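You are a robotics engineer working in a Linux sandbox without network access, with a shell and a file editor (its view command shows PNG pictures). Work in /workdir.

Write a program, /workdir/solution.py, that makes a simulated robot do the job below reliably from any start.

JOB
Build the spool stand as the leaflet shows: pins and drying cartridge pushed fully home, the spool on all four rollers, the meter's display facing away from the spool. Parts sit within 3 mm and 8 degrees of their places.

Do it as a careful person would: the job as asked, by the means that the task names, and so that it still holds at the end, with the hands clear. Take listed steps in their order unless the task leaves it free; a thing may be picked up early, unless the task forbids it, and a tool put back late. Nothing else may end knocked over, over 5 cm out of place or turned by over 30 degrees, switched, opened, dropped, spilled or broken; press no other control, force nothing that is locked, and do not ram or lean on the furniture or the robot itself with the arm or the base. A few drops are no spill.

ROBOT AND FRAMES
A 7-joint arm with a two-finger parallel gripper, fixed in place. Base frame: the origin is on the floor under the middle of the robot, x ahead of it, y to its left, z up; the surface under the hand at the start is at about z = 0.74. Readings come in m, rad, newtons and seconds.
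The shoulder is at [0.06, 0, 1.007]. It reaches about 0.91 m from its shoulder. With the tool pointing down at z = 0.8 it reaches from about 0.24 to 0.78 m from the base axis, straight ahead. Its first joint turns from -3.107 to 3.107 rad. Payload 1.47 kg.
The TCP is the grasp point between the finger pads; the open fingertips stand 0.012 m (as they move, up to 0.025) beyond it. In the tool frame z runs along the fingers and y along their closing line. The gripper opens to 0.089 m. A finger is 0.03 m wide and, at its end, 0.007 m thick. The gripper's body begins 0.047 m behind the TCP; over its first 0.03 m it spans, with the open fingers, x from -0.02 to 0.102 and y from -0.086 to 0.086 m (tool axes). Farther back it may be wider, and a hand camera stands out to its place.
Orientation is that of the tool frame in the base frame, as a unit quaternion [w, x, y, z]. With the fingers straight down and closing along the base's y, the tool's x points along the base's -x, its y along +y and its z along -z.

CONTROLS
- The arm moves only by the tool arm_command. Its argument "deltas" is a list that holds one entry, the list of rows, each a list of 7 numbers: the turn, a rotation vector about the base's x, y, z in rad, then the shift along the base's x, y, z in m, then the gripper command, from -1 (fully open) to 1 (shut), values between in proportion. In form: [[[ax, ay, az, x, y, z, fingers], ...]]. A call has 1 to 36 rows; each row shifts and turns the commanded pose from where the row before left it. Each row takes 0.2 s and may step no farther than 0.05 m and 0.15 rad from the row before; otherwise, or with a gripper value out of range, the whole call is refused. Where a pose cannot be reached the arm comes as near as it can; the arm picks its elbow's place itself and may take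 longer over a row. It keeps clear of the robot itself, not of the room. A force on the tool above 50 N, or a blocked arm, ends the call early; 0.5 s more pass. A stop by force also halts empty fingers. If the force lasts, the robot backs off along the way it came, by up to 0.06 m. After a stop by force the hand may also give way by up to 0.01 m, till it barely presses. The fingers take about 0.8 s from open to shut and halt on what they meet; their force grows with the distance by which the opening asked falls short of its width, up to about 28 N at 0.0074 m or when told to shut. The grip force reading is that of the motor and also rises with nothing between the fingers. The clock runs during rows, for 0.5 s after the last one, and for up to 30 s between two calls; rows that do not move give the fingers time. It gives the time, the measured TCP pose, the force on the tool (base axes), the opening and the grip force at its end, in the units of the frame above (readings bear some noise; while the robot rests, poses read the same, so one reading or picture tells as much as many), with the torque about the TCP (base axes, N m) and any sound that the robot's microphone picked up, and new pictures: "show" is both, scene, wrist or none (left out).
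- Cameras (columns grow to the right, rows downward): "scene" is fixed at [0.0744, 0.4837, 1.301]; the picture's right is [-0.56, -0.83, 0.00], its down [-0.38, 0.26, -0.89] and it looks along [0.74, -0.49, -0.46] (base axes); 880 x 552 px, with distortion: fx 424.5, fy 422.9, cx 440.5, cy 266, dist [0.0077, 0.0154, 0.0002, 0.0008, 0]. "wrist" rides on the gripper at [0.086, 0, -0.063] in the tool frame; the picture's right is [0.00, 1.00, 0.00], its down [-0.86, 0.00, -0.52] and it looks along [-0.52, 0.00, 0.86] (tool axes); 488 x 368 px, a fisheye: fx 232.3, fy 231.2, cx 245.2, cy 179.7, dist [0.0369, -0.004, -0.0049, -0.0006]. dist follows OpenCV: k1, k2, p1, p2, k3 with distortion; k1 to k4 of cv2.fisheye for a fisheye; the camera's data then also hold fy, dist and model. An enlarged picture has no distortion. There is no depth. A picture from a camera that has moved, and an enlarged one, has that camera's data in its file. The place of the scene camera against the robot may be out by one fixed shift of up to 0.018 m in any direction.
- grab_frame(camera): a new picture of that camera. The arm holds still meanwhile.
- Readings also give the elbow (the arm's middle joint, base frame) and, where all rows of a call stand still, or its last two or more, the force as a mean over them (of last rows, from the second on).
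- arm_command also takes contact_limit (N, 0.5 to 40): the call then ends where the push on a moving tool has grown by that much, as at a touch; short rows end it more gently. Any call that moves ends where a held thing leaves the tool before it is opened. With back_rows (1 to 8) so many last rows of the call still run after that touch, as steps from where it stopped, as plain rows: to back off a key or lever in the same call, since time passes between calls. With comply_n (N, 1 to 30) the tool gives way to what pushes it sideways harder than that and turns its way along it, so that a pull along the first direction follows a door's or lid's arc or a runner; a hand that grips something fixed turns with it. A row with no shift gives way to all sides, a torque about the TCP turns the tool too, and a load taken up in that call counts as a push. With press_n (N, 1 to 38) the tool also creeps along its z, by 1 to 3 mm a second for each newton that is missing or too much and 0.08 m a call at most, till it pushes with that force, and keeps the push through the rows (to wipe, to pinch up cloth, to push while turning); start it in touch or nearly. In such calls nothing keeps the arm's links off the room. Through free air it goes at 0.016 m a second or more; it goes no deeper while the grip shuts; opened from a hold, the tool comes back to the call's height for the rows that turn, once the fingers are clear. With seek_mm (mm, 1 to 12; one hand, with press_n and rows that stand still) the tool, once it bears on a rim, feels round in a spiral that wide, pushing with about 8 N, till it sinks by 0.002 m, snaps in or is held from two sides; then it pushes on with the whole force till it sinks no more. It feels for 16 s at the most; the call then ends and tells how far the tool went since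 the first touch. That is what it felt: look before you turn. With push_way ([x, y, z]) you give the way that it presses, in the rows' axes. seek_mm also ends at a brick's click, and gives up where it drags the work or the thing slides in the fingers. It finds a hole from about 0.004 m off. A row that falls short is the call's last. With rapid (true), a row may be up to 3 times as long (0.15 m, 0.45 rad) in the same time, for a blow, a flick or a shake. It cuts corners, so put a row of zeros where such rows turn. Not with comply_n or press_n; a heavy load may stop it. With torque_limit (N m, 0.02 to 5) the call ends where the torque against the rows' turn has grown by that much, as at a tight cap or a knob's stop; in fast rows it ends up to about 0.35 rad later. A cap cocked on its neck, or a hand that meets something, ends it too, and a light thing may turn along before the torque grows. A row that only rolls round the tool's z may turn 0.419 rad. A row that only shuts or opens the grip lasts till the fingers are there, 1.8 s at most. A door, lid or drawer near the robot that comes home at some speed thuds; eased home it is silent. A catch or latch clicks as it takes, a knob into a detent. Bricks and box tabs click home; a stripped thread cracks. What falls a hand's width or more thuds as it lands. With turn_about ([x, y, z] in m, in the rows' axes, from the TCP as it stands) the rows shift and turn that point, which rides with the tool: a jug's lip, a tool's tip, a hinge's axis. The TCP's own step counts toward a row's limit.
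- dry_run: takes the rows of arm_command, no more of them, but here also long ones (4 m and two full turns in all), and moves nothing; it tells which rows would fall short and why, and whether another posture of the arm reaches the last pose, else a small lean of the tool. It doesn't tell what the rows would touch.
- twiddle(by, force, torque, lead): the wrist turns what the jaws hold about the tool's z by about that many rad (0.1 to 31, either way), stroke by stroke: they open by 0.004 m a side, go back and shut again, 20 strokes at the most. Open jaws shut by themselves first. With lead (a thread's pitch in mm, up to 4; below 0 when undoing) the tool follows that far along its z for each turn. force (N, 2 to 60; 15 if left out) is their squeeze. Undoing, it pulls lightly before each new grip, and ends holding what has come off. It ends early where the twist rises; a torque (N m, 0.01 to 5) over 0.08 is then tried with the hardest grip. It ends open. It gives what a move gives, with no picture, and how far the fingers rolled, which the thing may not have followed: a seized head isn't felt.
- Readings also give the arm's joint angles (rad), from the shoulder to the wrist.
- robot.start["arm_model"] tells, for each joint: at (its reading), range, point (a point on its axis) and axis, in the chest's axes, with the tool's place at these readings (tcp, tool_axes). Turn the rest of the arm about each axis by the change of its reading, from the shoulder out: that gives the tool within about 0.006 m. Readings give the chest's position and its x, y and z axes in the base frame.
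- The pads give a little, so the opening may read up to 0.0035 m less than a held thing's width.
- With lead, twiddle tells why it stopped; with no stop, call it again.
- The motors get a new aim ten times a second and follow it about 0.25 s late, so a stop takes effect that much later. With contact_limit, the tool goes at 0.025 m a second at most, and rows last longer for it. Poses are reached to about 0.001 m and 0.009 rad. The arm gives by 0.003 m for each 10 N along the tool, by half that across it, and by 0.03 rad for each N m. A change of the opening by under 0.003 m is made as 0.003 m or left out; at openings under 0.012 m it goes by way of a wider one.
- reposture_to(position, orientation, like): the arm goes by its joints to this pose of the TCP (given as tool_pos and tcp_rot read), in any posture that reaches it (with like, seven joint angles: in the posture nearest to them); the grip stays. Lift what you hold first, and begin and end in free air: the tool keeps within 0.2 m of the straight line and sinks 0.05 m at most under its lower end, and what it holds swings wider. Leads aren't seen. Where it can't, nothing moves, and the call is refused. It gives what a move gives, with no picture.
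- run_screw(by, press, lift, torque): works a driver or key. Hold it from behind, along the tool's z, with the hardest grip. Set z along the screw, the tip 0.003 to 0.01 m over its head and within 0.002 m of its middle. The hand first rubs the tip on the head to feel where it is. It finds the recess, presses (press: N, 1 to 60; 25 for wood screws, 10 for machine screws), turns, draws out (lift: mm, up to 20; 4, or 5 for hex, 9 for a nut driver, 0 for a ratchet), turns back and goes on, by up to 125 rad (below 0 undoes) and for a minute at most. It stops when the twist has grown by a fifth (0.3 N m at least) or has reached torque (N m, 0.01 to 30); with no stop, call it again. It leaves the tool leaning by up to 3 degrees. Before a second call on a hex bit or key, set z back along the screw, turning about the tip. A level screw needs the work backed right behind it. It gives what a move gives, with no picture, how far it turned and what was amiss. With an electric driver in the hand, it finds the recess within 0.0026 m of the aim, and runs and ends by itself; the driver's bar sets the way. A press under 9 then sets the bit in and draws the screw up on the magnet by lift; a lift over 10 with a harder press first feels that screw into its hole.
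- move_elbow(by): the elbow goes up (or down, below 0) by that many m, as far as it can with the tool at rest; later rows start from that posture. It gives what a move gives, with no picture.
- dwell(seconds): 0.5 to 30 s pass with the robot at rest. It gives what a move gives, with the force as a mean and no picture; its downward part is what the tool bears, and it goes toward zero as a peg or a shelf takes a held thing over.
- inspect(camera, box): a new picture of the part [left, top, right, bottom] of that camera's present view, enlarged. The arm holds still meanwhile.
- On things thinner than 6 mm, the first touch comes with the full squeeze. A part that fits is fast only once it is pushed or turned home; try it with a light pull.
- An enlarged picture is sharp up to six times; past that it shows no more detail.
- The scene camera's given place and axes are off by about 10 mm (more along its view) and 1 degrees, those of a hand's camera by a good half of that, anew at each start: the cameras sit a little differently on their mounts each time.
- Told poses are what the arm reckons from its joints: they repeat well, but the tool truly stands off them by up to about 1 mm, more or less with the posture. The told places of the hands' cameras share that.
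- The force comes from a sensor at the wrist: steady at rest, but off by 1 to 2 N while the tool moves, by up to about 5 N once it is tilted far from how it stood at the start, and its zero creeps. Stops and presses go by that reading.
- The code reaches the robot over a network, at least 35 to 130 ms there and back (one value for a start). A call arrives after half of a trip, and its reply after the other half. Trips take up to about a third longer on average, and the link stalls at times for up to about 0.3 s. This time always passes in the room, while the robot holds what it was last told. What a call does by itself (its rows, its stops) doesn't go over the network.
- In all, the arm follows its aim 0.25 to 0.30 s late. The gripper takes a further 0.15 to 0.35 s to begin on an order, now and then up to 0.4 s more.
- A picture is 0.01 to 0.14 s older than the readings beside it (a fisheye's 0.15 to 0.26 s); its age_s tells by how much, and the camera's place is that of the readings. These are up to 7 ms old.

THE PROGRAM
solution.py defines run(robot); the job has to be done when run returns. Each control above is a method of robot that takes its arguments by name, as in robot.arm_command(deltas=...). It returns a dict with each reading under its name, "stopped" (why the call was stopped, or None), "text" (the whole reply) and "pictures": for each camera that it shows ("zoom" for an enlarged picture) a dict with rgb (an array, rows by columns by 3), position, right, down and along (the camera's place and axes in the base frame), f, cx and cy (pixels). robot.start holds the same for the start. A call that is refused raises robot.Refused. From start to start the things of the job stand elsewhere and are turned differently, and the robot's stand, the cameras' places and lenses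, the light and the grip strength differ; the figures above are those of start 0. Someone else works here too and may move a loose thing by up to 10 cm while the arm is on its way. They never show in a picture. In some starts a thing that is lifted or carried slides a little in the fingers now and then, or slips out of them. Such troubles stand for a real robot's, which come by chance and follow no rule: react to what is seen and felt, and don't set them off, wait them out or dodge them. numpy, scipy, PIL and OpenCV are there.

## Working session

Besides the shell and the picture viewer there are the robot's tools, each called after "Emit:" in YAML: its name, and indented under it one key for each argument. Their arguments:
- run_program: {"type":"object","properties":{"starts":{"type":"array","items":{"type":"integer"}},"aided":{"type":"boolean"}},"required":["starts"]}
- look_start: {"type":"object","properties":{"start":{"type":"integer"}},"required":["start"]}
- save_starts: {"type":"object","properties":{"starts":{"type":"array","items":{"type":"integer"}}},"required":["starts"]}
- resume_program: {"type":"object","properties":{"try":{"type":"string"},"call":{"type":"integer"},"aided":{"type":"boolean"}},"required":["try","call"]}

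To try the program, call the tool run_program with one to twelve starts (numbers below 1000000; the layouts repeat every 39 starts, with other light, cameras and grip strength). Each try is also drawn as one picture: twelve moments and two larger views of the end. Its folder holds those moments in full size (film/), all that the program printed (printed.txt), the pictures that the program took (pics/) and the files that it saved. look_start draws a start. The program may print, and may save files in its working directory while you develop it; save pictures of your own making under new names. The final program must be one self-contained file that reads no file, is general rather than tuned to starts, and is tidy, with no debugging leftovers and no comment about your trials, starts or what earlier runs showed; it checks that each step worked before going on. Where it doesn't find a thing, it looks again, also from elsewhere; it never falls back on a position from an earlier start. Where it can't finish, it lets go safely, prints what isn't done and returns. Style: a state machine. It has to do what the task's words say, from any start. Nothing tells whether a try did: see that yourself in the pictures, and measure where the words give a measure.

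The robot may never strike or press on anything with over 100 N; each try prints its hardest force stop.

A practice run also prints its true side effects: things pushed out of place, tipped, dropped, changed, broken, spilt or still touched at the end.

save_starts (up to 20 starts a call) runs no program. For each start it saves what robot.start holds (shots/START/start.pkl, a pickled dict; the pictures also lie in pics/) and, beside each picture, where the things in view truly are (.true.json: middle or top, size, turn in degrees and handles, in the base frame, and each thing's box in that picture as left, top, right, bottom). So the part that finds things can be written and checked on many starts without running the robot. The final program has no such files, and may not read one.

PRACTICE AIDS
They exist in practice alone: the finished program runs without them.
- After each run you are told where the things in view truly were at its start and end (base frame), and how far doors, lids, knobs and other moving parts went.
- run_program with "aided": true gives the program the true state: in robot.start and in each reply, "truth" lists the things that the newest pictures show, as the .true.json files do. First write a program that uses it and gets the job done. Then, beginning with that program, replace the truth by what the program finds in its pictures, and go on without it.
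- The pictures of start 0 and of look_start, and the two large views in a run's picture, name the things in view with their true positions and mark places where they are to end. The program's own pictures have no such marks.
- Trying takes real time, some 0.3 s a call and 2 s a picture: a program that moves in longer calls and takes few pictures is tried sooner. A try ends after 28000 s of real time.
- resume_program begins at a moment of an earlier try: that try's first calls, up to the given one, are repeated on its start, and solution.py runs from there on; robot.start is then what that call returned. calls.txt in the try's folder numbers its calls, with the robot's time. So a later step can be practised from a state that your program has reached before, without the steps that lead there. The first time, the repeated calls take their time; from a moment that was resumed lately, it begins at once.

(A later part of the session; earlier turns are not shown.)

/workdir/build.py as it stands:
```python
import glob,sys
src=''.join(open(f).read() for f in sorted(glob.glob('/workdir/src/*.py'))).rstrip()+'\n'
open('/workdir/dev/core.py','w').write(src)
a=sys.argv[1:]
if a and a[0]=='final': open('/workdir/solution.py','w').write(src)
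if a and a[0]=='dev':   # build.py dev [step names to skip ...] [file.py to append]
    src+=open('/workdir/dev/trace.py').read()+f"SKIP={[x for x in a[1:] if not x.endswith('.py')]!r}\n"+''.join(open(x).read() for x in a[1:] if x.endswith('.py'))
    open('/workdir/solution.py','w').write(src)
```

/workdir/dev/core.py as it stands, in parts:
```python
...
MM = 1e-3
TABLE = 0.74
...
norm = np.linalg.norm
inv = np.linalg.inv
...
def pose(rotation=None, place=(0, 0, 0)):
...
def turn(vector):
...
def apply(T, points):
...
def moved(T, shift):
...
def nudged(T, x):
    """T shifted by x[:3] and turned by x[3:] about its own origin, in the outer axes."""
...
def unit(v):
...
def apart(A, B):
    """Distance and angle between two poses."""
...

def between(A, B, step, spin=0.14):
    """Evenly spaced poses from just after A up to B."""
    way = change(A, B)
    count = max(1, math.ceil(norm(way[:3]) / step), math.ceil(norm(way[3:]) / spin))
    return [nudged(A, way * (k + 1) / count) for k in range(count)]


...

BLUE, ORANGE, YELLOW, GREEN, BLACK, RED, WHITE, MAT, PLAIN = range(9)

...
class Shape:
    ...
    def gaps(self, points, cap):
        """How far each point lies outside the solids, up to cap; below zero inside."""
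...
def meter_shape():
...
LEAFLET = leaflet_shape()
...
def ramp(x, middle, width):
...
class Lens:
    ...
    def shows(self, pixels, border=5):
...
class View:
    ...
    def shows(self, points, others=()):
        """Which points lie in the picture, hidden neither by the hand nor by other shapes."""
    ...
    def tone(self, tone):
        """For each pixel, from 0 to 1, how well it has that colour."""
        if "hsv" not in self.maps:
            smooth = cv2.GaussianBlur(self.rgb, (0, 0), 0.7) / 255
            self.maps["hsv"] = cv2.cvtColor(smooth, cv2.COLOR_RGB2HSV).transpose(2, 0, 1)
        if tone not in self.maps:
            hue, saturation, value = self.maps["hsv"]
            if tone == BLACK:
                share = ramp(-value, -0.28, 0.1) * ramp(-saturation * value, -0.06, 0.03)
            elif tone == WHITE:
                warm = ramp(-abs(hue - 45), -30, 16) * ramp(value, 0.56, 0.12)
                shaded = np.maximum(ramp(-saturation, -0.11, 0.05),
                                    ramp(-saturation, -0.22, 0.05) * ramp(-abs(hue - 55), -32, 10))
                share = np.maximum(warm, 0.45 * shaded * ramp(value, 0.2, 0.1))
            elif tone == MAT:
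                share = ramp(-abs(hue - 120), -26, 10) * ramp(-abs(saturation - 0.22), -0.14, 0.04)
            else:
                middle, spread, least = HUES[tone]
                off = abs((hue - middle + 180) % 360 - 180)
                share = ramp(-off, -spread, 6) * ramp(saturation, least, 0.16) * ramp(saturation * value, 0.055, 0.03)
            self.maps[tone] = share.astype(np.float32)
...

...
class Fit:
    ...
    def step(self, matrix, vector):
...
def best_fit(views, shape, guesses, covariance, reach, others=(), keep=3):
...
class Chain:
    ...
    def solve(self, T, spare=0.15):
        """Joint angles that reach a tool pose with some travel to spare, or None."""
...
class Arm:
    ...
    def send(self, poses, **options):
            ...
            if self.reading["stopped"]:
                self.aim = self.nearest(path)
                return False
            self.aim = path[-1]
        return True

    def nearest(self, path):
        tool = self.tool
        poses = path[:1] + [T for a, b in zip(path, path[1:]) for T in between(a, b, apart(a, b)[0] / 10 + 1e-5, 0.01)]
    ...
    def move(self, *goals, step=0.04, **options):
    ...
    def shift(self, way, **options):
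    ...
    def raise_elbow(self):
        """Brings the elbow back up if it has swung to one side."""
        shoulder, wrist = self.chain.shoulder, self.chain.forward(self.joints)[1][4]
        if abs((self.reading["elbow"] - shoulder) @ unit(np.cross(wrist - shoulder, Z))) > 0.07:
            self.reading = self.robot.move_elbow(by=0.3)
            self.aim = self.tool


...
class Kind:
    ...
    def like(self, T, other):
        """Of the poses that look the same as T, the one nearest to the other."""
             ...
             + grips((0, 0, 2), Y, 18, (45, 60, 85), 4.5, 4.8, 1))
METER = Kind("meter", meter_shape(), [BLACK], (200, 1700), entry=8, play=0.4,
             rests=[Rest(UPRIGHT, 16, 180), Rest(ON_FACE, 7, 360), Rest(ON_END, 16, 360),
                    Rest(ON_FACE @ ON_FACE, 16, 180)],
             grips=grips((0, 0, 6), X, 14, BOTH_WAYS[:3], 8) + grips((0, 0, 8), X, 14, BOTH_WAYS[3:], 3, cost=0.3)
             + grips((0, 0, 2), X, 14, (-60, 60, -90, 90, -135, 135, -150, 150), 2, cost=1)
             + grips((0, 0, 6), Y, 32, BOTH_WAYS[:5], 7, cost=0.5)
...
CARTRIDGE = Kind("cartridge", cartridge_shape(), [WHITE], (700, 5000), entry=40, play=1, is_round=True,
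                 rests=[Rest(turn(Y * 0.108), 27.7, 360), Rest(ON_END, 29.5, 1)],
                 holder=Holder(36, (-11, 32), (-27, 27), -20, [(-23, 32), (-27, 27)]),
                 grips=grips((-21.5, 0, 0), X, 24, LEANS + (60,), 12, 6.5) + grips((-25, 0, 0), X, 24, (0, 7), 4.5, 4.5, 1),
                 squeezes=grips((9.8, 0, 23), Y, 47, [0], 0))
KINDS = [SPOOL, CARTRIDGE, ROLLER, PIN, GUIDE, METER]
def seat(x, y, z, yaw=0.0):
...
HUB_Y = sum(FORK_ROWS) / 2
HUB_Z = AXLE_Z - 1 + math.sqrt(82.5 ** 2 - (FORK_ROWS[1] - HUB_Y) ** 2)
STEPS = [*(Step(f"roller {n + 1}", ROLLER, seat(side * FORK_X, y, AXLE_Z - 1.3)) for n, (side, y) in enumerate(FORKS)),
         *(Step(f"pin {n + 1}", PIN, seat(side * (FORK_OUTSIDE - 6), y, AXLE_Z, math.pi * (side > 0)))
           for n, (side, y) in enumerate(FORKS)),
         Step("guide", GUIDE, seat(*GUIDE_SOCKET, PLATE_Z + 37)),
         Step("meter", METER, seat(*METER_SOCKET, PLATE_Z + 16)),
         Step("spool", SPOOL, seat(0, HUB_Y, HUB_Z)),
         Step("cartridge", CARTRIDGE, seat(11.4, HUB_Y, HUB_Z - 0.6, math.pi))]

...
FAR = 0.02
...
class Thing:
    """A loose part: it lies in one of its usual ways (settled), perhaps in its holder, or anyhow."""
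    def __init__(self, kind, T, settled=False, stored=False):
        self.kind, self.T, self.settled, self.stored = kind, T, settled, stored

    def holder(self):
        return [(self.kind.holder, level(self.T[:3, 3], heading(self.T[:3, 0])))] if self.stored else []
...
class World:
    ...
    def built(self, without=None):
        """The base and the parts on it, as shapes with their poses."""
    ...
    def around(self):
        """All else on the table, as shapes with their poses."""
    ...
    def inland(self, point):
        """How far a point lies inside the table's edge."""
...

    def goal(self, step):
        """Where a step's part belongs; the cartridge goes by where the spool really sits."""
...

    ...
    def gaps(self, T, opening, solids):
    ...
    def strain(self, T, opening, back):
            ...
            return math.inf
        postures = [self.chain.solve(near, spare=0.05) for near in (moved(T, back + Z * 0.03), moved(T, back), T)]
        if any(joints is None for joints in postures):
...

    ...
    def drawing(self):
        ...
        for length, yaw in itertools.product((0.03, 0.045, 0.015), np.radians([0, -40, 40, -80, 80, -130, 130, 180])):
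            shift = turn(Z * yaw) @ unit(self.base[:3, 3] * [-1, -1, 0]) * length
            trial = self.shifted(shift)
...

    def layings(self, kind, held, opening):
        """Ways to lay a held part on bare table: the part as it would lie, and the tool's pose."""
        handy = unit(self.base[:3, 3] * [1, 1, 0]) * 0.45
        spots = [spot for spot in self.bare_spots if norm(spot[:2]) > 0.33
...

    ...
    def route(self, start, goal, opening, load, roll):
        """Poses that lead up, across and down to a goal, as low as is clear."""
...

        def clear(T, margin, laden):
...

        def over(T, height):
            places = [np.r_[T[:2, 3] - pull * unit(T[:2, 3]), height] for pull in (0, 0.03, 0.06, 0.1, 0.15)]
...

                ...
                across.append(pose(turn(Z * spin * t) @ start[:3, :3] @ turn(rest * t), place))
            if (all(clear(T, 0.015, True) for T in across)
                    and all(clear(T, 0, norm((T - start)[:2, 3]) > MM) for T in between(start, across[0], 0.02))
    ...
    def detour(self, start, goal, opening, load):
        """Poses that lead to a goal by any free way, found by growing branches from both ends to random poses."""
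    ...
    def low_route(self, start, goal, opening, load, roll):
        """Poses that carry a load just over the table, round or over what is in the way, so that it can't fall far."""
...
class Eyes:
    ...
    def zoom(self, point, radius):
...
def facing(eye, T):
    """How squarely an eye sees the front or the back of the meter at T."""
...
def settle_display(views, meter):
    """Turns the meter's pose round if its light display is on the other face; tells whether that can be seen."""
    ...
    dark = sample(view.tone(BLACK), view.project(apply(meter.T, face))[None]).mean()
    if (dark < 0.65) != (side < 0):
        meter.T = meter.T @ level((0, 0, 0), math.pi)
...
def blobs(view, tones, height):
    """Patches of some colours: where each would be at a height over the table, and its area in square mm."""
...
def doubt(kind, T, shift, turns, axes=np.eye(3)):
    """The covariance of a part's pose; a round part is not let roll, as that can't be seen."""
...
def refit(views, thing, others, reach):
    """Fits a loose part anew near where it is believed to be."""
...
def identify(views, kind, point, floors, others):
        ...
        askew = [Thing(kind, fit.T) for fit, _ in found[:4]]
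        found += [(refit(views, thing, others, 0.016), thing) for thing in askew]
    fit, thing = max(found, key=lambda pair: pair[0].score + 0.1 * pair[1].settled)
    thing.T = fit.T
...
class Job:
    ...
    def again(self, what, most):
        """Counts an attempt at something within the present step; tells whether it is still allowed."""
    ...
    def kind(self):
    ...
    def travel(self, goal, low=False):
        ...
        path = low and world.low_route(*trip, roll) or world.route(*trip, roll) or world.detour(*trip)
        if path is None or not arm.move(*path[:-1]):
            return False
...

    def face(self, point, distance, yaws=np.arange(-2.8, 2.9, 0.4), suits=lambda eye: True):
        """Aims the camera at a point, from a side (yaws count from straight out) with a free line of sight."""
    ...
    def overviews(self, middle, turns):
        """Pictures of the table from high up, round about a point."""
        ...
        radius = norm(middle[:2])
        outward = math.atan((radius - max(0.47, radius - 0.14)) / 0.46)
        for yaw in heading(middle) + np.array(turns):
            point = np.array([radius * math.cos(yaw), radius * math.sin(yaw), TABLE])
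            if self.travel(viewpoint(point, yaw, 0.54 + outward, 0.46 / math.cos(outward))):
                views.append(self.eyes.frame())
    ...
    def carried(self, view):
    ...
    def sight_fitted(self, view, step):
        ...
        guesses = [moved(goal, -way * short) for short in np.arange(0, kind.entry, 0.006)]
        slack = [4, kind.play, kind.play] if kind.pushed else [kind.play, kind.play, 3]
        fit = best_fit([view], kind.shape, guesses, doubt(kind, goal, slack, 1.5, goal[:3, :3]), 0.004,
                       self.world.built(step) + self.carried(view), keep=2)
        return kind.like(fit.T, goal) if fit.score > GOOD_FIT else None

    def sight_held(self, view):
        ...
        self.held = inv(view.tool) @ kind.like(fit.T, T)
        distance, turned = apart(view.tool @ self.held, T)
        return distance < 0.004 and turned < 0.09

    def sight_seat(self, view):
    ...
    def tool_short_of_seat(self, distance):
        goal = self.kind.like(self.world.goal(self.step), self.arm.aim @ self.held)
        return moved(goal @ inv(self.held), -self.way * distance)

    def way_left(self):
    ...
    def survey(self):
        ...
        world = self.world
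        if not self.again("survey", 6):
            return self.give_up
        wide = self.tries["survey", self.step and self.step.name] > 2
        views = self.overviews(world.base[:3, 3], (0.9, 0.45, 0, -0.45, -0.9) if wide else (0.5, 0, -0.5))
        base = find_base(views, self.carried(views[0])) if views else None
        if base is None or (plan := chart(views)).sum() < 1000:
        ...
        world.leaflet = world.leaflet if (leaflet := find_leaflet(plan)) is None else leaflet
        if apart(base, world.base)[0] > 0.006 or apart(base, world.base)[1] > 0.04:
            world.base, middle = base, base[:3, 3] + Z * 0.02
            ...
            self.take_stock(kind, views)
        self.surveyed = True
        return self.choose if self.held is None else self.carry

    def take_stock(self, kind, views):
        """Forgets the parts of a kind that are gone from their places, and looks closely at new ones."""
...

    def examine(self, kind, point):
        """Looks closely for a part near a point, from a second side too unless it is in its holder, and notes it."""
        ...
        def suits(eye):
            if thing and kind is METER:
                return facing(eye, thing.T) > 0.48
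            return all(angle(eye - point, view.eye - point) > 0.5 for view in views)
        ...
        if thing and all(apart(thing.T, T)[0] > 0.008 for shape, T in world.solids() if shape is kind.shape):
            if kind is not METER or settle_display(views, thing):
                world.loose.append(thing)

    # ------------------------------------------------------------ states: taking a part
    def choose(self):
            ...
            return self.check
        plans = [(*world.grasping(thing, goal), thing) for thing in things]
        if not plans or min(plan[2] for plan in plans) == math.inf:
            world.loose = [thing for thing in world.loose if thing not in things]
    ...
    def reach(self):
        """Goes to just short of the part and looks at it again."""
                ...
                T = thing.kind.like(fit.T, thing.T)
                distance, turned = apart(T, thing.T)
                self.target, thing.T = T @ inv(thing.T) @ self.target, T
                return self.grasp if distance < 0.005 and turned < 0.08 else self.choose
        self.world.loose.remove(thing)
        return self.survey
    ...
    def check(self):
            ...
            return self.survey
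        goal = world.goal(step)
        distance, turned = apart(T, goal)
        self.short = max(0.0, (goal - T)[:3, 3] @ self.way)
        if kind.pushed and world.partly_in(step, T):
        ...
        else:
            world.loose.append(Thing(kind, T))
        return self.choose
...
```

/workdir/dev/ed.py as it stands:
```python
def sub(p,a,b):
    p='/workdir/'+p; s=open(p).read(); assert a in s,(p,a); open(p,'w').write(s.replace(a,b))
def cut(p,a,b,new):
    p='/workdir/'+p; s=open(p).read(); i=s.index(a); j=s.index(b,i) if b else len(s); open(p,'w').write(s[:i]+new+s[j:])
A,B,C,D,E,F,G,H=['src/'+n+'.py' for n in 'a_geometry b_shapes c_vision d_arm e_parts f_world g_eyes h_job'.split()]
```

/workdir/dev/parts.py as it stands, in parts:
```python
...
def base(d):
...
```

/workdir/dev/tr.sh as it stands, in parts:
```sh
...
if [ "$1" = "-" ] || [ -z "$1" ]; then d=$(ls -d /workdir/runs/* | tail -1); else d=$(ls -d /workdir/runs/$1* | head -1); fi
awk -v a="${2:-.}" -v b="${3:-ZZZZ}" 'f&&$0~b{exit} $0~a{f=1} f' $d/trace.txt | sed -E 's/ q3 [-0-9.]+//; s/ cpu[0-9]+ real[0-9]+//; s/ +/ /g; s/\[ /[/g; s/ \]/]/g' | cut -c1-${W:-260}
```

```bash
cd /workdir && cat > dev/e1.py <<'EOF'
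from ed import *
sub(B,"BLUE, ORANGE, YELLOW, GREEN, BLACK, RED, WHITE, MAT, PLAIN = range(9)","BLUE, ORANGE, YELLOW, GREEN, BLACK, DARK, RED, WHITE, MAT, PLAIN = range(10)")
sub(C,'''            if tone == BLACK:
                share = ramp(-value, -0.28, 0.1) *''','''            if tone in (BLACK, DARK):
                share = ramp(-value, -0.28 if tone == BLACK else -0.36, 0.1) *''')
sub(E,'meter_shape(), [BLACK], (200, 1700)','meter_shape(), [DARK], (280, 1900)')
# arm
sub(D,'''                self.aim = self.nearest(path)
                return False
            self.aim = path[-1]
''','''                self.aim = self.nearest(path)
                return False
            if not near(self.tool, path[-1], 0.006, 0.05):
                self.aim = self.tool
                return False
            self.aim = path[-1]
''')
cut(D,'''        if abs((self.reading["elbow"]''','''            self.reading = self.robot.move_elbow''','''        line = unit(wrist - shoulder)
        if abs(unit(np.cross(line, self.reading["elbow"] - shoulder)) @ unit(Z - line * line[2])) > 0.28:
''')
sub(A,'''def between(''','''def near(A, B, distance, turned):
    return bool((np.array(apart(A, B)) < (distance, turned)).all())


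def outward(point):
    """The level direction away from the robot at a point."""
    return unit(point * [1, 1, 0])


def between(''')
# route
cut(F,'        def over(T, height):','            if (all(clear(T, 0.015, True)','''        def pull(T):
            """How far a pose has to be drawn towards the robot to be well within reach."""
            return next((by for by in np.arange(0, 0.24, 0.02)
                         if self.chain.solve(moved(T, (0.01 - by) * outward(T[:3, 3])), spare=0) is not None), 0.06)

        lowest = max(start[2, 3], goal[2, 3])
        for height in np.arange(lowest, max(lowest, 1.12) + 0.01, 0.025):
            a, b = np.r_[start[:2, 3], height], np.r_[goal[:2, 3], height]
            count = 2 + int(max(norm(b - a) / 0.035, (abs(spin) + norm(rest)) / 0.135))
            across = []
            for t in np.linspace(0, 1, count):
                place = a + t * (b - a)
                place[:2] *= max(1.0, min(0.32, norm(a[:2]), norm(b[:2])) / norm(place[:2]))
                across.append(pose(turn(Z * spin * t) @ start[:3, :3] @ turn(rest * t), place))
            pulls = (np.array([pull(T) for T in across]) - 0.02 * abs(np.subtract.outer(*[range(count)] * 2))).max(1)
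            across = [moved(T, -by * outward(T[:3, 3])) for T, by in zip(across, pulls)]
''')
sub(F,"unit(self.base[:3, 3] * [-1, -1, 0]) * length","outward(self.base[:3, 3]) * -length")
sub(F,"unit(self.base[:3, 3] * [1, 1, 0]) * 0.45","outward(self.base[:3, 3]) * 0.45")
sub(F,"for near in (moved(T, back + Z * 0.03), moved(T, back), T)]","for there in (moved(T, back + Z * 0.03), moved(T, back), T)]")
sub(F,"self.chain.solve(near, spare=0.05)","self.chain.solve(there, spare=0.05)")
sub(F,'''        self.kind, self.T, self.settled, self.stored = kind, T, settled, stored
''','''        self.kind, self.T, self.settled, self.stored = kind, T, settled, stored
        self.front_known = True
''')
sub(F,'''    def goal(self, step):''','''    def unlikely(self, kind, point):
        """Whether a patch of a kind's colour may well be the table's edge, or a shadow on another part's holder."""
        spot = [(*point[:2], TABLE + 0.002)]
        return self.inland(point) < 0.015 or not kind.holder and any(
            shape.gaps(apply(inv(T), spot), FAR)[0] < 0.008 for shape, T in self.around())

    def goal(self, step):''')
# eyes
sub(G,"(dark < 0.65)","(dark < 0.53)")
sub(G,'''        found += [(refit(views, thing, others, 0.016), thing) for thing in askew]
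''','''        found += [(fit, thing) for thing in askew
                  if apply((fit := refit(views, thing, others, 0.016)).T, kind.shape.hull)[:, 2].min() > TABLE - 0.002]
''')
# parts
sub(E,"seat(11.4, HUB_Y, HUB_Z - 0.6, math.pi)","seat(11.4, HUB_Y, HUB_Z - 0.9, math.pi)")
# job
cut(H,'        if path is None or not arm.move(*path[:-1]):','    def face(','''        if path is None:
            return False
        arrived = arm.move(*path[:-1])
        if not arrived:
            arm.shift(-0.03 * outward(arm.aim[:3, 3]), contact_limit=4)
        arm.raise_elbow()
        if not near(arm.tool, arm.aim, 0.0018, 0.03):
            arm.aim = arm.tool
        return arrived and (near(arm.aim, goal, MM, 0.001) or arm.move(goal, contact_limit=8))

''')
sub(H,'''        outward = math.atan((radius - max(0.47, radius - 0.14)) / 0.46)
''','''        lean = math.atan((radius - max(0.47, radius - 0.14)) / 0.46)
''')
sub(H,"0.54 + outward, 0.46 / math.cos(outward)","0.54 + lean, 0.46 / math.cos(lean)")
sub(H,'''        slack = [4, kind.play, kind.play] if kind.pushed else [kind.play, kind.play, 3]
        fit = best_fit([view], kind.shape, guesses, doubt(kind, goal, slack, 1.5, goal[:3, :3]), 0.004,
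                       self.world.built(step) + self.carried(view), keep=2)
''','''        if kind is CARTRIDGE:
            guesses += [nudged(T, np.r_[0, 0, 0, unit(np.cross(way, Z)) * sag]) for T in guesses for sag in (0.05, 0.1)]
        slack = [4, kind.play, kind.play] if kind.pushed else [kind.play, kind.play, 3]
        fit = best_fit([view], kind.shape, guesses, doubt(kind, goal, slack, 1.5, goal[:3, :3]), 0.004,
                       self.world.built(step) + self.carried(view), keep=2 + len(guesses) // 7)
''')
sub(H,'''        distance, turned = apart(view.tool @ self.held, T)
        return distance < 0.004 and turned < 0.09
''','''        return near(view.tool @ self.held, T, 0.004, 0.09)
''')
sub(H,'''        goal = self.kind.like(self.world.goal(self.step), self.arm.aim @ self.held)
        return moved(goal @ inv(self.held), -self.way * distance)
''','''        """The cartridge is kept high in the bore: rubbing on its floor would tip the spool and jam."""
        goal = self.kind.like(self.world.goal(self.step), self.arm.aim @ self.held)
        return moved(goal @ inv(self.held), Z * 0.0013 * (self.kind is CARTRIDGE) - self.way * distance)
''')
sub(H,'''        wide = self.tries["survey", self.step and self.step.name] > 2
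        views = self.overviews(world.base[:3, 3], (0.9, 0.45, 0, -0.45, -0.9) if wide else (0.5, 0, -0.5))
''','''        count = 3 + (self.tries["survey", self.step and self.step.name] - 1) % 3
        views = self.overviews(world.base[:3, 3], np.linspace(1, -1, count) * (0.2 * count - 0.1))
''')
sub(H,'''self.again("survey", 6)''','''self.again("survey", 9)''')
sub(H,"        if apart(base, world.base)[0] > 0.006 or apart(base, world.base)[1] > 0.04:","        if not near(base, world.base, 0.006, 0.04):")
sub(H,'''        self.surveyed = True
''','''        self.surveyed = True
        if any(self.missing(kind) for kind in KINDS) and self.again("search", 2):
            return self.survey
''')
cut(H,'    def take_stock(self','    def examine(','''    def missing(self, kind):
        """How many parts of a kind are neither fitted, nor held, nor known to lie somewhere."""
        wanted = sum(step.kind is kind and step.name not in self.world.seated for step in STEPS)
        known = sum(thing.kind is kind for thing in self.world.loose) + (self.held is not None and self.kind is kind)
        return max(0, wanted - known)

    def take_stock(self, kind, views):
        """Forgets the parts of a kind that are gone from their places, and looks closely at new ones."""
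        world = self.world
        screens = [] if world.leaflet is None else [(LEAFLET, world.leaflet)]
        spots = [(point, view) for view in views for point, area in blobs(view, kind.tones, kind.stored.height)
                 if kind.areas[0] < area < kind.areas[1] and world.inland(point) > -0.02
                 and view.shows(point[None], screens + self.carried(view))[0]]
        close = 0.01 + 0.6 * kind.shape.radius
        world.loose = [thing for thing in world.loose if thing.kind is not kind
                       or any(norm((point - thing.T[:3, 3])[:2]) < close for point, _ in spots)]
        spots.sort(key=lambda spot: (world.unlikely(kind, spot[0]), -sum(norm(p - spot[0]) < close for p, _ in spots),
                                     norm(spot[0] - spot[1].eye)))
        tried, most = [], self.missing(kind) + 4
        for point, view in spots:
            parts = world.built()[1:] + [(thing.kind.shape, thing.T) for thing in world.loose]
            if (self.missing(kind) and len(tried) < most and all(norm(point - p) > close for p in tried)
                    and view.shows(point[None], parts)[0]):
                tried.append(point)
                self.examine(kind, point)

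''')
sub(H,"            if thing and kind is METER:\n","            if thing and kind is METER and facing(views[0].eye, thing.T) < 0.45:\n")
sub(H,'''            if kind is not METER or settle_display(views, thing):
                world.loose.append(thing)
''','''            thing.front_known = kind is not METER or settle_display(views, thing)
            world.loose.append(thing)
''')
sub(H,"for thing in things]\n        if not plans","for thing in things if thing.front_known]\n        if not plans")
sub(H,'''                distance, turned = apart(T, thing.T)
                self.target, thing.T = T @ inv(thing.T) @ self.target, T
                return self.grasp if distance < 0.005 and turned < 0.08 else self.choose
''','''                stayed = near(T, thing.T, 0.005, 0.08)
                self.target, thing.T = T @ inv(thing.T) @ self.target, T
                return self.grasp if stayed else self.choose
''')
sub(H,'''        goal = world.goal(step)
        distance, turned = apart(T, goal)
''','''        goal, thing = world.goal(step), Thing(kind, T)
        if kind is METER and self.face(T[:3, 3], 0.24, suits=lambda eye: facing(eye, T) > 0.48):
            settle_display([self.eyes.zoom(T[:3, 3], 0.05)], thing)
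        distance, turned = apart(thing.T, goal)
''')
sub(H,"world.loose.append(Thing(kind, T))","world.loose.append(thing)")
EOF
PYTHONPATH=dev python3 dev/e1.py && python3 build.py dev && grep -n "near\b" src/*.py | grep -v "near(" | cut -c1-140; cat dev/plan_all.py
```

```text
src/b_shapes.py:73:            near = norm(np.cross(centre - points, ray), axis=1) < (radius + 2 * abs(grow)) * norm(ray, axis=1)
src/b_shapes.py:74:            i = np.flatnonzero(near & ~hit)
src/f_world.py:104:        """The heights of what a part near a point may be lying on."""
src/f_world.py:126:        """Whether something tall stands in or near a line of sight."""
src/f_world.py:220:        """A short slide for the base and the grip for it, if it stands barely within reach or too near to something."""
src/g_eyes.py:98:    """The table top's outline, and spots with nothing near them."""
src/g_eyes.py:151:    """Fits a loose part anew near where it is believed to be."""
src/g_eyes.py:158:    """The part near a point, in whichever way it rests on one of some levels; None if it isn't there."""
src/h_job.py:228:        """Looks closely for a part near a point, from a second side too unless it is in its holder, and notes it."""
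from lay import *
import time
def plan(k):
    w=world(k); out=[]; t0=time.time(); rng=np.random.default_rng(k+SEED)
    if (d:=DRAWS[k]) is not None: w.base=moved(w.base,d)
    w.base=nudged(w.base,np.r_[rng.normal(0,.004,2),0,0,0,rng.normal(0,.04)])
    here=viewpoint(unit(w.base[:3,3]*[1,1,0])*.47+Z*TABLE,heading(w.base[:3,3]),.54,.46)
    def go(a,b,o,load,low):
        roll=w.chain.solve(a,0)[6]; trip=(a,b,o,load)
        return '' if (low and w.low_route(*trip,roll)) else ('r' if low else '') if w.route(*trip,roll) else 'd' if w.detour(*trip) else 'X'
    for step in STEPS:
        goal=w.goal(step); kind=step.kind; things=[t for t in w.loose if t.kind is kind]
        if not things: out.append('?'); w.seated[step.name]=step.seat; continue
        g,T,c,th=min([(*w.grasping(t,goal),t) for t in things],key=lambda p:p[2]+apart(p[3].T,goal)[0])
        s='%.1f'%c if c>1.5 else '.'
        if g is not None:
            s+=go(here,backed(T,STAND_OFF),g.opening,None,False).upper()
            w.loose.remove(th); w.empty_holders+=th.holder(); held=inv(g.T); home=w.placing(kind,goal,held,g.opening)[0]
            if home is not None:
                way=goal[:3,0] if kind.pushed else -Z
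                s+=go(T,moved(home,-way*(kind.entry+HOVER)),g.width,(kind.shape,held),True); here=backed(home,STAND_OFF)
                if kind.pushed:
                    o=kind.squeezes[0].width+.009; Q,c=w.cheapest([goal@q.T for q in kind.squeezes],o); w.seated[step.name]=step.seat
                    s+='!sq' if Q is None else go(here,backed(Q,STAND_OFF),o,None,False).replace('d','sqd')
        out.append(s); w.seated[step.name]=step.seat
    if any(o!='.' for o in out[:10]) or any(c.isalpha() for o in out for c in o): print(k,' '.join(out),'%.0fs'%(time.time()-t0),flush=True)
SEED=int(sys.argv[2]) if len(sys.argv)>2 else 0
if __name__=='__main__':
    from multiprocessing import Pool
    Pool(2).map(plan,eval(sys.argv[1]) if len(sys.argv)>1 else range(39),1)
```

```bash
cd /workdir && cat > dev/e1.py <<'EOF'
from ed import *
sub(B,"            near = norm(","            close = norm(")
sub(B,"np.flatnonzero(near & ~hit)","np.flatnonzero(close & ~hit)")
sub(H,"        if not arrived:\n            arm.shift(-0.03","        if not arrived and not arm.reading[\"stopped\"]:\n            arm.shift(-0.03")
sub('dev/plan_all.py',"""        return '' if (low and w.low_route(*trip,roll)) else ('r' if low else '') if w.route(*trip,roll) else 'd' if w.detour(*trip) else 'X'""",
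"""        if low and w.low_route(*trip,roll): return ''
        if p:=w.route(*trip,roll):
            bad=sum(w.chain.solve(T,0) is None for x,y in zip([a]+p,p) for T in between(x,y,.04))
            return ('r' if low else '')+('ik%d'%bad if bad else '')
        return 'd' if w.detour(*trip) else 'X'""")
EOF
PYTHONPATH=dev python3 dev/e1.py && python3 build.py dev && cd dev && time python3 plan_all.py "range(39)" 1
```

```text
8 . . . . . . . . 2.0 . . . 6s
19 . . . . . . . . . 4.1 . . 8s
36 . . . . . . . . . 25.6 . 2.3 7s
37 . . . . . . . . . 4.0 . . 7s
real	2m15.453s
user	4m23.308s
sys	0m0.980s
```

Emit:
run_program:
  starts: [19,33,3,8,13,28]

```text
start 19: the program ran to its end; ended at 769 s after 403 calls; force stops 0; side effects: none; picture: runs/030_start19/film.png
truly, at the start (base frame, m): roller stand base middle [0.5, 0.422, 0.766], turned -82.0 degrees; orange roller middle [0.297, 0.442, 0.764], turned 54.0 degrees; yellow axle pin middle [0.241, 0.483, 0.764], turned 143.0 degrees; orange roller middle [0.33, 0.487, 0.764], turned 54.0 degrees; yellow axle pin middle [0.275, 0.528, 0.764], turned 143.0 degrees; orange roller middle [0.503, 0.151, 0.764], turned 51.0 degrees; yellow axle pin middle [0.557, 0.108, 0.764], turned 142.0 degrees; orange roller middle [0.538, 0.195, 0.764], turned 51.0 degrees; yellow axle pin middle [0.592, 0.152, 0.764], turned 142.0 degrees; small red spool middle [0.387, 0.624, 0.828], turned -32.0 degrees; white drying cartridge middle [0.616, 0.293, 0.776], turned 129.0 degrees; green filament guide middle [0.746, 0.134, 0.782], turned -49.0 degrees; damp meter middle [0.761, 0.298, 0.756], turned -36.0 degrees; roller holder middle [0.281, 0.488, 0.751], turned -37.0 degrees; roller holder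 middle [0.552, 0.148, 0.751], turned -38.0 degrees; cartridge rest middle [0.613, 0.297, 0.748], turned -51.0 degrees
truly, at the end (base frame, m): roller stand base middle [0.5, 0.422, 0.766], turned -81.0 degrees; orange roller middle [0.481, 0.441, 0.783], turned -149.0 degrees; yellow axle pin middle [0.489, 0.393, 0.784], turned 9.0 degrees; yellow axle pin middle [0.48, 0.447, 0.784], turned -171.0 degrees; orange roller middle [0.561, 0.453, 0.783], turned 9.0 degrees; orange roller middle [0.488, 0.4, 0.783], turned -102.0 degrees; yellow axle pin middle [0.56, 0.459, 0.784], turned 9.0 degrees; small red spool middle [0.524, 0.428, 0.855], turned -170.0 degrees; white drying cartridge middle [0.526, 0.417, 0.855], turned -164.0 degrees; green filament guide middle [0.419, 0.44, 0.789], turned 99.0 degrees; damp meter middle [0.428, 0.383, 0.768], turned 99.0 degrees; leaflet middle [0.674, 0.63, 0.873], turned -43.0 degrees; spool chock middle [0.387, 0.624, 0.756], turned -30.0 degrees; roller holder middle [0.281, 0.488, 0.751], turned -37.0 degrees; cartridge rest middle [0.613, 0.297, 0.748], turned -51.0 degrees; roller holder middle [0.552, 0.149, 0.751], turned -38.0 degrees
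Fitted: roller 1, 0.2 mm and 0.1 degrees off.
Fitted: roller 2, 0.4 mm and 0.2 degrees off.
Fitted: roller 3, 0.3 mm and 0.2 degrees off.
Fitted: roller 4, 0.4 mm and 0.2 degrees off.
Fitted: pin 1, 0.1 mm and 0.2 degrees off.
Fitted: pin 2, 0.0 mm and 0.1 degrees off.
Fitted: pin 3, 0.1 mm and 0.2 degrees off.
Fitted: pin 4, 0.0 mm and 0.1 degrees off.
Fitted: guide, 0.9 mm and 1.3 degrees off.
Fitted: meter, 0.2 mm and 0.3 degrees off.
Fitted: spool, 1.1 mm and 0.4 degrees off.
Fitted: cartridge, 0.4 mm and 0.3 degrees off.
The spool stand is built.

start 33: the program ran to its end; ended at 1496 s after 583 calls; force stops 0; side effects: none; picture: runs/030_start33/film.png
truly, at the start (base frame, m): roller stand base middle [0.498, 0.512, 0.766], turned -160.0 degrees; orange roller middle [0.236, 0.541, 0.764], turned 68.0 degrees; yellow axle pin middle [0.172, 0.568, 0.764], turned 158.0 degrees; orange roller middle [0.257, 0.593, 0.764], turned 68.0 degrees; yellow axle pin middle [0.193, 0.619, 0.764], turned 158.0 degrees; orange roller middle [0.539, 0.28, 0.764], turned 35.0 degrees; yellow axle pin middle [0.579, 0.223, 0.764], turned 125.0 degrees; orange roller middle [0.585, 0.312, 0.764], turned 35.0 degrees; yellow axle pin middle [0.625, 0.255, 0.764], turned 125.0 degrees; small red spool middle [0.336, 0.693, 0.828], turned -31.0 degrees; white drying cartridge middle [0.697, 0.405, 0.776], turned 155.0 degrees; green filament guide middle [0.693, 0.154, 0.782], turned -45.0 degrees; damp meter middle [0.411, 0.331, 0.756], turned -61.0 degrees; roller holder middle [0.585, 0.263, 0.751], turned -55.0 degrees; guide holder middle [0.672, 0.133, 0.746], turned -45.0 degrees
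truly, at the end (base frame, m): roller stand base middle [0.475, 0.492, 0.766], turned -161.0 degrees; orange roller middle [0.451, 0.5, 0.783], turned 108.0 degrees; yellow axle pin middle [0.522, 0.439, 0.784], turned 109.0 degrees; orange roller middle [0.478, 0.424, 0.783], turned 110.0 degrees; yellow axle pin middle [0.445, 0.497, 0.784], turned 109.0 degrees; yellow axle pin middle [0.496, 0.515, 0.784], turned 109.0 degrees; orange roller middle [0.489, 0.513, 0.783], turned 109.0 degrees; yellow axle pin middle [0.471, 0.421, 0.784], turned -71.0 degrees; small red spool middle [0.484, 0.468, 0.855], turned -71.0 degrees; white drying cartridge middle [0.611, 0.456, 0.769], turned -57.0 degrees; green filament guide middle [0.478, 0.574, 0.789], turned 19.0 degrees; damp meter middle [0.423, 0.555, 0.768], turned -161.0 degrees; roller holder middle [0.209, 0.583, 0.751], turned -22.0 degrees; spool chock middle [0.336, 0.693, 0.756], turned -29.0 degrees
Fitted: roller 1, 0.5 mm and 0.1 degrees off.
Fitted: roller 2, 0.5 mm and 0.1 degrees off.
Fitted: roller 3, 0.5 mm and 0.2 degrees off.
Fitted: roller 4, 0.4 mm and 0.1 degrees off.
Fitted: pin 1, 0.1 mm and 0.1 degrees off.
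Fitted: pin 2, 0.1 mm and 0.2 degrees off.
Fitted: pin 3, 0.1 mm and 0.2 degrees off.
Fitted: pin 4, 0.1 mm and 0.3 degrees off.
Fitted: guide, 1.1 mm and 1.3 degrees off.
Fitted: meter, 0.4 mm and 0.1 degrees off.
Fitted: spool, 0.3 mm and 0.1 degrees off.
The cartridge slipped out of the fingers.
Not done: cartridge.

start 3: the program ran to its end; ended at 1958 s after 778 calls; force stops 0; side effects: none; picture: runs/030_start3/film.png
truly, at the start (base frame, m): roller stand base middle [0.541, 0.028, 0.766], turned -102.0 degrees; orange roller middle [0.366, 0.205, 0.764], turned -16.0 degrees; yellow axle pin middle [0.385, 0.271, 0.764], turned 73.0 degrees; orange roller middle [0.419, 0.189, 0.764], turned -16.0 degrees; yellow axle pin middle [0.439, 0.255, 0.764], turned 73.0 degrees; orange roller middle [0.332, -0.173, 0.764], turned 14.0 degrees; yellow axle pin middle [0.349, -0.24, 0.764], turned 105.0 degrees; orange roller middle [0.386, -0.159, 0.764], turned 14.0 degrees; yellow axle pin middle [0.403, -0.226, 0.764], turned 105.0 degrees; small red spool middle [0.582, 0.257, 0.828], turned -93.0 degrees; white drying cartridge middle [0.495, -0.222, 0.776], turned 64.0 degrees; green filament guide middle [0.458, -0.374, 0.782], turned -98.0 degrees; damp meter middle [0.577, -0.451, 0.756], turned 62.0 degrees; cartridge rest middle [0.497, -0.218, 0.748], turned -116.0 degrees; roller holder middle [0.369, -0.205, 0.751], turned -75.0 degrees; guide holder middle [0.428, -0.369, 0.746], turned -98.0 degrees
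truly, at the end (base frame, m): roller stand base middle [0.542, 0.028, 0.766], turned -101.0 degrees; orange roller middle [0.531, 0.052, 0.783], turned -11.0 degrees; yellow axle pin middle [0.386, 0.271, 0.764], turned 11.0 degrees; orange roller middle [0.837, 0.48, 0.755], turned 59.0 degrees; yellow axle pin middle [0.44, 0.256, 0.764], turned 93.0 degrees; orange roller middle [0.61, 0.036, 0.783], turned -12.0 degrees; yellow axle pin middle [0.349, -0.24, 0.764], turned 77.0 degrees; orange roller middle [0.523, 0.011, 0.783], turned 169.0 degrees; yellow axle pin middle [0.403, -0.226, 0.764], turned 20.0 degrees; small red spool middle [0.582, 0.257, 0.828], turned -93.0 degrees; white drying cartridge middle [0.495, -0.222, 0.776], turned 64.0 degrees; green filament guide middle [0.458, -0.374, 0.782], turned -98.0 degrees; damp meter middle [0.577, -0.451, 0.756], turned 62.0 degrees; spool chock middle [0.582, 0.257, 0.756], turned -91.0 degrees; roller holder middle [0.405, 0.235, 0.751], turned -106.0 degrees
The roller slipped out of the fingers.
The roller slipped out of the fingers.
Fitted: roller 1, 0.4 mm and 0.2 degrees off.
The roller slipped out of the fingers.
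The roller slipped out of the fingers.
The roller slipped out of the fingers.
Fitted: roller 2, 0.2 mm and 0.9 degrees off.
The roller slipped out of the fingers.
Fitted: roller 3, 0.4 mm and 0.2 degrees off.
Not done: roller 4, pin 1, pin 2, pin 3, pin 4, guide, meter, spool, cartridge.

start 8: the program ran to its end; ended at 878 s after 464 calls; force stops 0; side effects: none; picture: runs/030_start8/film.png
truly, at the start (base frame, m): roller stand base middle [0.41, 0.387, 0.766], turned -35.0 degrees; orange roller middle [0.248, 0.425, 0.764], turned 50.0 degrees; yellow axle pin middle [0.195, 0.47, 0.764], turned 140.0 degrees; orange roller middle [0.284, 0.468, 0.764], turned 50.0 degrees; yellow axle pin middle [0.231, 0.513, 0.764], turned 140.0 degrees; orange roller middle [0.488, 0.282, 0.764], turned 38.0 degrees; yellow axle pin middle [0.53, 0.227, 0.764], turned 128.0 degrees; orange roller middle [0.532, 0.316, 0.764], turned 38.0 degrees; yellow axle pin middle [0.574, 0.262, 0.764], turned 128.0 degrees; small red spool middle [0.341, 0.65, 0.828], turned -15.0 degrees; white drying cartridge middle [0.596, 0.441, 0.776], turned 153.0 degrees; green filament guide middle [0.771, 0.277, 0.782], turned -33.0 degrees; damp meter middle [0.595, 0.172, 0.756], turned 96.0 degrees; roller holder middle [0.235, 0.473, 0.751], turned -40.0 degrees
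truly, at the end (base frame, m): roller stand base middle [0.345, 0.422, 0.766], turned -13.0 degrees; orange roller middle [0.38, 0.48, 0.783], turned 77.0 degrees; yellow axle pin middle [0.333, 0.491, 0.784], turned -103.0 degrees; orange roller middle [0.322, 0.411, 0.783], turned 77.0 degrees; yellow axle pin middle [0.316, 0.413, 0.784], turned -103.0 degrees; orange roller middle [0.362, 0.402, 0.784], turned -128.0 degrees; yellow axle pin middle [0.369, 0.401, 0.784], turned -114.0 degrees; orange roller middle [0.34, 0.489, 0.783], turned 77.0 degrees; yellow axle pin middle [0.386, 0.479, 0.784], turned -103.0 degrees; small red spool middle [0.447, 0.372, 0.796], turned 6.0 degrees; white drying cartridge middle [0.596, 0.441, 0.776], turned 153.0 degrees; green filament guide middle [0.299, 0.353, 0.789], turned 168.0 degrees; damp meter middle [0.356, 0.34, 0.768], turned -13.0 degrees; roller holder middle [0.211, 0.476, 0.751], turned -30.0 degrees; roller holder middle [0.468, 0.371, 0.751], turned -13.0 degrees; spool chock middle [0.351, 0.645, 0.756], turned -16.0 degrees
Fitted: roller 1, 0.3 mm and 0.1 degrees off.
Fitted: roller 2, 0.5 mm and 0.3 degrees off.
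Fitted: roller 3, 0.2 mm and 0.2 degrees off.
Fitted: roller 4, 0.4 mm and 0.4 degrees off.
Fitted: pin 1, 0.1 mm and 0.2 degrees off.
Fitted: pin 2, 0.0 mm and 0.1 degrees off.
Fitted: pin 3, 0.1 mm and 0.2 degrees off.
Fitted: pin 4, 0.0 mm and 0.2 degrees off.
Fitted: guide, 0.7 mm and 0.4 degrees off.
Fitted: meter, 0.3 mm and 0.3 degrees off.
The spool slipped out of the fingers.
Not done: spool, cartridge.

start 13: the program ran to its end; ended at 1779 s after 605 calls; force stops 0; side effects: none; picture: runs/030_start13/film.png
truly, at the start (base frame, m): roller stand base middle [0.508, 0.4, 0.766], turned -54.0 degrees; orange roller middle [0.263, 0.402, 0.764], turned 44.0 degrees; yellow axle pin middle [0.215, 0.452, 0.764], turned 134.0 degrees; orange roller middle [0.303, 0.441, 0.764], turned 44.0 degrees; yellow axle pin middle [0.256, 0.491, 0.764], turned 134.0 degrees; orange roller middle [0.453, 0.149, 0.764], turned 51.0 degrees; yellow axle pin middle [0.506, 0.105, 0.764], turned 141.0 degrees; orange roller middle [0.488, 0.192, 0.764], turned 51.0 degrees; yellow axle pin middle [0.541, 0.149, 0.764], turned 141.0 degrees; small red spool middle [0.413, 0.535, 0.828], turned -85.0 degrees; white drying cartridge middle [0.688, 0.308, 0.776], turned 124.0 degrees; green filament guide middle [0.77, 0.153, 0.782], turned -21.0 degrees; damp meter middle [0.689, 0.014, 0.756], turned 134.0 degrees; roller holder middle [0.501, 0.145, 0.751], turned -39.0 degrees; roller holder middle [0.255, 0.451, 0.751], turned -46.0 degrees
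truly, at the end (base frame, m): roller stand base middle [0.501, 0.371, 0.766], turned -54.0 degrees; orange roller middle [0.468, 0.329, 0.765], turned 99.0 degrees; yellow axle pin middle [0.214, 0.452, 0.764], turned 174.0 degrees; orange roller middle [0.44, 0.329, 0.764], turned 162.0 degrees; yellow axle pin middle [0.255, 0.49, 0.764], turned 46.0 degrees; orange roller middle [0.477, 0.379, 0.783], turned -144.0 degrees; yellow axle pin middle [0.506, 0.106, 0.764], turned 55.0 degrees; orange roller middle [0.508, 0.381, 0.758], turned -165.0 degrees; yellow axle pin middle [0.542, 0.149, 0.764], turned 59.0 degrees; small red spool middle [0.413, 0.535, 0.828], turned -85.0 degrees; white drying cartridge middle [0.688, 0.308, 0.776], turned 124.0 degrees; green filament guide middle [0.77, 0.153, 0.782], turned -21.0 degrees; damp meter middle [0.689, 0.014, 0.756], turned 134.0 degrees; spool chock middle [0.413, 0.535, 0.756], turned -82.0 degrees; leaflet middle [0.738, 0.558, 0.873], turned -51.0 degrees; cartridge rest middle [0.685, 0.311, 0.748], turned -56.0 degrees
The roller slipped out of the fingers.
The roller slipped out of the fingers.
The roller slipped out of the fingers.
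The roller slipped out of the fingers.
Fitted: roller 1, 0.4 mm and 0.5 degrees off.
The roller slipped out of the fingers.
The roller slipped out of the fingers.
Not done: roller 2, roller 3, roller 4, pin 1, pin 2, pin 3, pin 4, guide, meter, spool, cartridge.

start 28: the program ran to its end; ended at 1126 s after 471 calls; force stops 0; side effects: none; picture: runs/030_start28/film.png
truly, at the start (base frame, m): roller stand base middle [0.408, 0.57, 0.766], turned -145.0 degrees; orange roller middle [0.141, 0.498, 0.764], turned 25.0 degrees; yellow axle pin middle [0.112, 0.56, 0.764], turned 115.0 degrees; orange roller middle [0.191, 0.521, 0.764], turned 25.0 degrees; yellow axle pin middle [0.162, 0.584, 0.764], turned 115.0 degrees; orange roller middle [0.302, 0.411, 0.764], turned 18.0 degrees; yellow axle pin middle [0.324, 0.346, 0.764], turned 109.0 degrees; orange roller middle [0.355, 0.429, 0.764], turned 18.0 degrees; yellow axle pin middle [0.377, 0.364, 0.764], turned 109.0 degrees; small red spool middle [0.239, 0.714, 0.828], turned -68.0 degrees; white drying cartridge middle [0.506, 0.425, 0.776], turned 113.0 degrees; green filament guide middle [0.48, 0.25, 0.782], turned -64.0 degrees; damp meter middle [0.358, 0.243, 0.756], turned 38.0 degrees; roller holder middle [0.341, 0.382, 0.751], turned -71.0 degrees; roller holder middle [0.149, 0.546, 0.751], turned -65.0 degrees; guide holder middle [0.453, 0.236, 0.746], turned -64.0 degrees
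truly, at the end (base frame, m): roller stand base middle [0.408, 0.54, 0.766], turned -146.0 degrees; orange roller middle [0.428, 0.475, 0.783], turned 124.0 degrees; yellow axle pin middle [0.467, 0.501, 0.784], turned -56.0 degrees; orange roller middle [0.461, 0.498, 0.783], turned 124.0 degrees; yellow axle pin middle [0.422, 0.471, 0.784], turned -56.0 degrees; orange roller middle [0.383, 0.541, 0.783], turned 124.0 degrees; yellow axle pin middle [0.377, 0.537, 0.784], turned -55.0 degrees; orange roller middle [0.416, 0.564, 0.783], turned -56.0 degrees; yellow axle pin middle [0.422, 0.568, 0.784], turned 124.0 degrees; small red spool middle [0.239, 0.714, 0.828], turned -68.0 degrees; white drying cartridge middle [0.506, 0.425, 0.776], turned 113.0 degrees; green filament guide middle [0.389, 0.621, 0.789], turned -146.0 degrees; damp meter middle [0.338, 0.541, 0.759], turned -141.0 degrees; spool chock middle [0.239, 0.714, 0.756], turned -65.0 degrees; roller holder middle [0.149, 0.546, 0.751], turned -65.0 degrees; roller holder middle [0.341, 0.382, 0.751], turned -71.0 degrees
Fitted: roller 1, 0.6 mm and 0.1 degrees off.
Fitted: roller 2, 0.5 mm and 0.0 degrees off.
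Fitted: roller 3, 0.5 mm and 0.1 degrees off.
Fitted: roller 4, 0.5 mm and 0.2 degrees off.
Fitted: pin 1, 0.1 mm and 0.2 degrees off.
Fitted: pin 2, 0.1 mm and 0.2 degrees off.
Fitted: pin 3, 0.1 mm and 0.3 degrees off.
Fitted: pin 4, 0.0 mm and 0.2 degrees off.
Fitted: guide, 1.1 mm and 1.1 degrees off.
The meter slipped out of the fingers.
Not done: meter, spool, cartridge.
```

```bash
cd /workdir; for k in 3 13; do echo "--- $k"; grep -B3 "left the tool" runs/030_start$k/trace.txt | sed -E 's/ +/ /g; s/ cpu[0-9]+ real[0-9]+//' | grep -v "^ #\|== grasp" | cut -c1-230; done; for k in 33 8 28; do echo "--- $k"; grep -B3 "left the tool" runs/030_start$k/trace.txt | sed -E 's/ +/ /g; s/ cpu[0-9]+ real[0-9]+//' | grep -v "^ #\|== grasp"| cut -c1-230; done
```

```text
--- 3
--- 13
 c181 t505 21 [483.7 369.4 809.2] e [-0.6 0.9 0.1] 6 F [0.8, 0.1, 0.6] w29.3/5 q3 -0.1 q7 1.0 STOP
 c182 t506 13 [484. 369.7 809. ] e [-0.3 1.2 -0. ] 6 F [0.4, 0.1, 1.2] w29.3/5 q3 -0.1 q7 1.0 STOP
 c183 t507 11 [483.6 369.5 808.9] e [-0.7 1. 0.1] 6 F [0.8, 0.3, 0.7] w29.3/5 q3 -0.1 q7 1.0 STOP
 c184 t510 12 [484.7 368.2 787.6] e [ 0.4 -0.3 -0.6] 5 F [2.0, -1.4, 0.6] w27.3/1 q3 -0.0 q7 1.0 STOP stopped in row 12: the held thing left the tool; the commanded pose is now the measured one
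--
 c406 t1179 6 [504.7 421.5 782.3] e [-0.4 0.5 0. ] 8 F [0.3, -0.8, 0.3] w42.5/0 q3 0.3 q7 -1.7 
 c407 t1185 1 [504.7 421.5 782.3] e [-0.4 0.5 0. ] 8 F [0.3, -0.6, 0.4] w29.6/4 q3 0.3 q7 -1.7 
== carry roller 2 c407 held [13. -0. 21.1] [ 24.6 -60. -0. ]
 c408 t1191 30 [532. 340.3 826.3] e [-0.2 1.8 0.9] 2 F [-0.1, -0.4, 0.1] w26.5/0 q3 0.7 q7 -1.9 STOP stopped in row 27: the held thing left the tool; the commanded pose is now the measured one
--
 c506 t1473 20 [504.2 341.2 791.8] e [-0.5 1.1 -0. ] 4 F [0.3, 0.0, 1.9] w29.3/5 q3 0.2 q7 -2.6 STOP
 c507 t1474 7 [504.1 340.8 791.3] e [-0.6 0.7 0. ] 6 F [0.1, -0.5, -0.2] w29.3/5 q3 0.2 q7 -2.6 STOP
 c508 t1476 6 [504.5 340.5 790.9] e [-0.2 0.4 -0. ] 4 F [0.3, -0.6, 0.7] w29.3/6 q3 0.2 q7 -2.6 STOP
 c509 t1478 7 [505.1 340. 782.9] e [ 0.4 -0.1 0.1] 9 F [0.4, -0.6, 1.0] w29.3/4 q3 0.2 q7 -2.6 STOP stopped in row 7: the held thing left the tool; the commanded pose is now the measured one
--- 33
 c353 t716 6 [729. 380.2 791.6] e [ 0.3 0.1 -0.3] 1 F [0.1, -0.1, -0.2] w36.0/0 q3 -0.2 q7 0.4 
 c354 t718 1 [729.1 380.3 791.9] e [ 0.4 0.2 -0. ] 1 F [0.1, 0.0, 0.1] w23.7/18 q3 -0.2 q7 0.4 
== carry cartridge c354 held [-36.8 -0. 23.7] [-150. -7. 180.]
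 c355 t720 44 [679.6 369.9 808.5] e [ 0.3 -0.2 1. ] 6 F [0.0, 0.0, 0.3] w20.4/0 q3 -0.2 q7 0.1 STOP stopped in row 9: the held thing left the tool; the commanded pose is now the measured one
--- 8
--- 28
 c326 t603 6 [341. 588.2 790.9] e [ 0.1 0.6 -0.3] 4 F [0.2, 0.2, 0.0] w25.9/0 q3 0.3 q7 -2.4 
 c327 t605 1 [341.2 588.1 791.1] e [ 0.3 0.5 -0.1] 2 F [0.3, -0.3, 0.1] w14.0/18 q3 0.3 q7 -2.4 
== carry meter c327 held [ 0. 0. 23.2] [180. 0. 180.]
 c328 t609 30 [342.3 580.4 809.8] e [-0.5 0.3 -0.2] 3 F [-0.1, 0.0, -0.2] w11.2/0 q3 -0.1 q7 -0.6 STOP stopped in row 21: the held thing left the tool; the commanded pose is now the measured one
```

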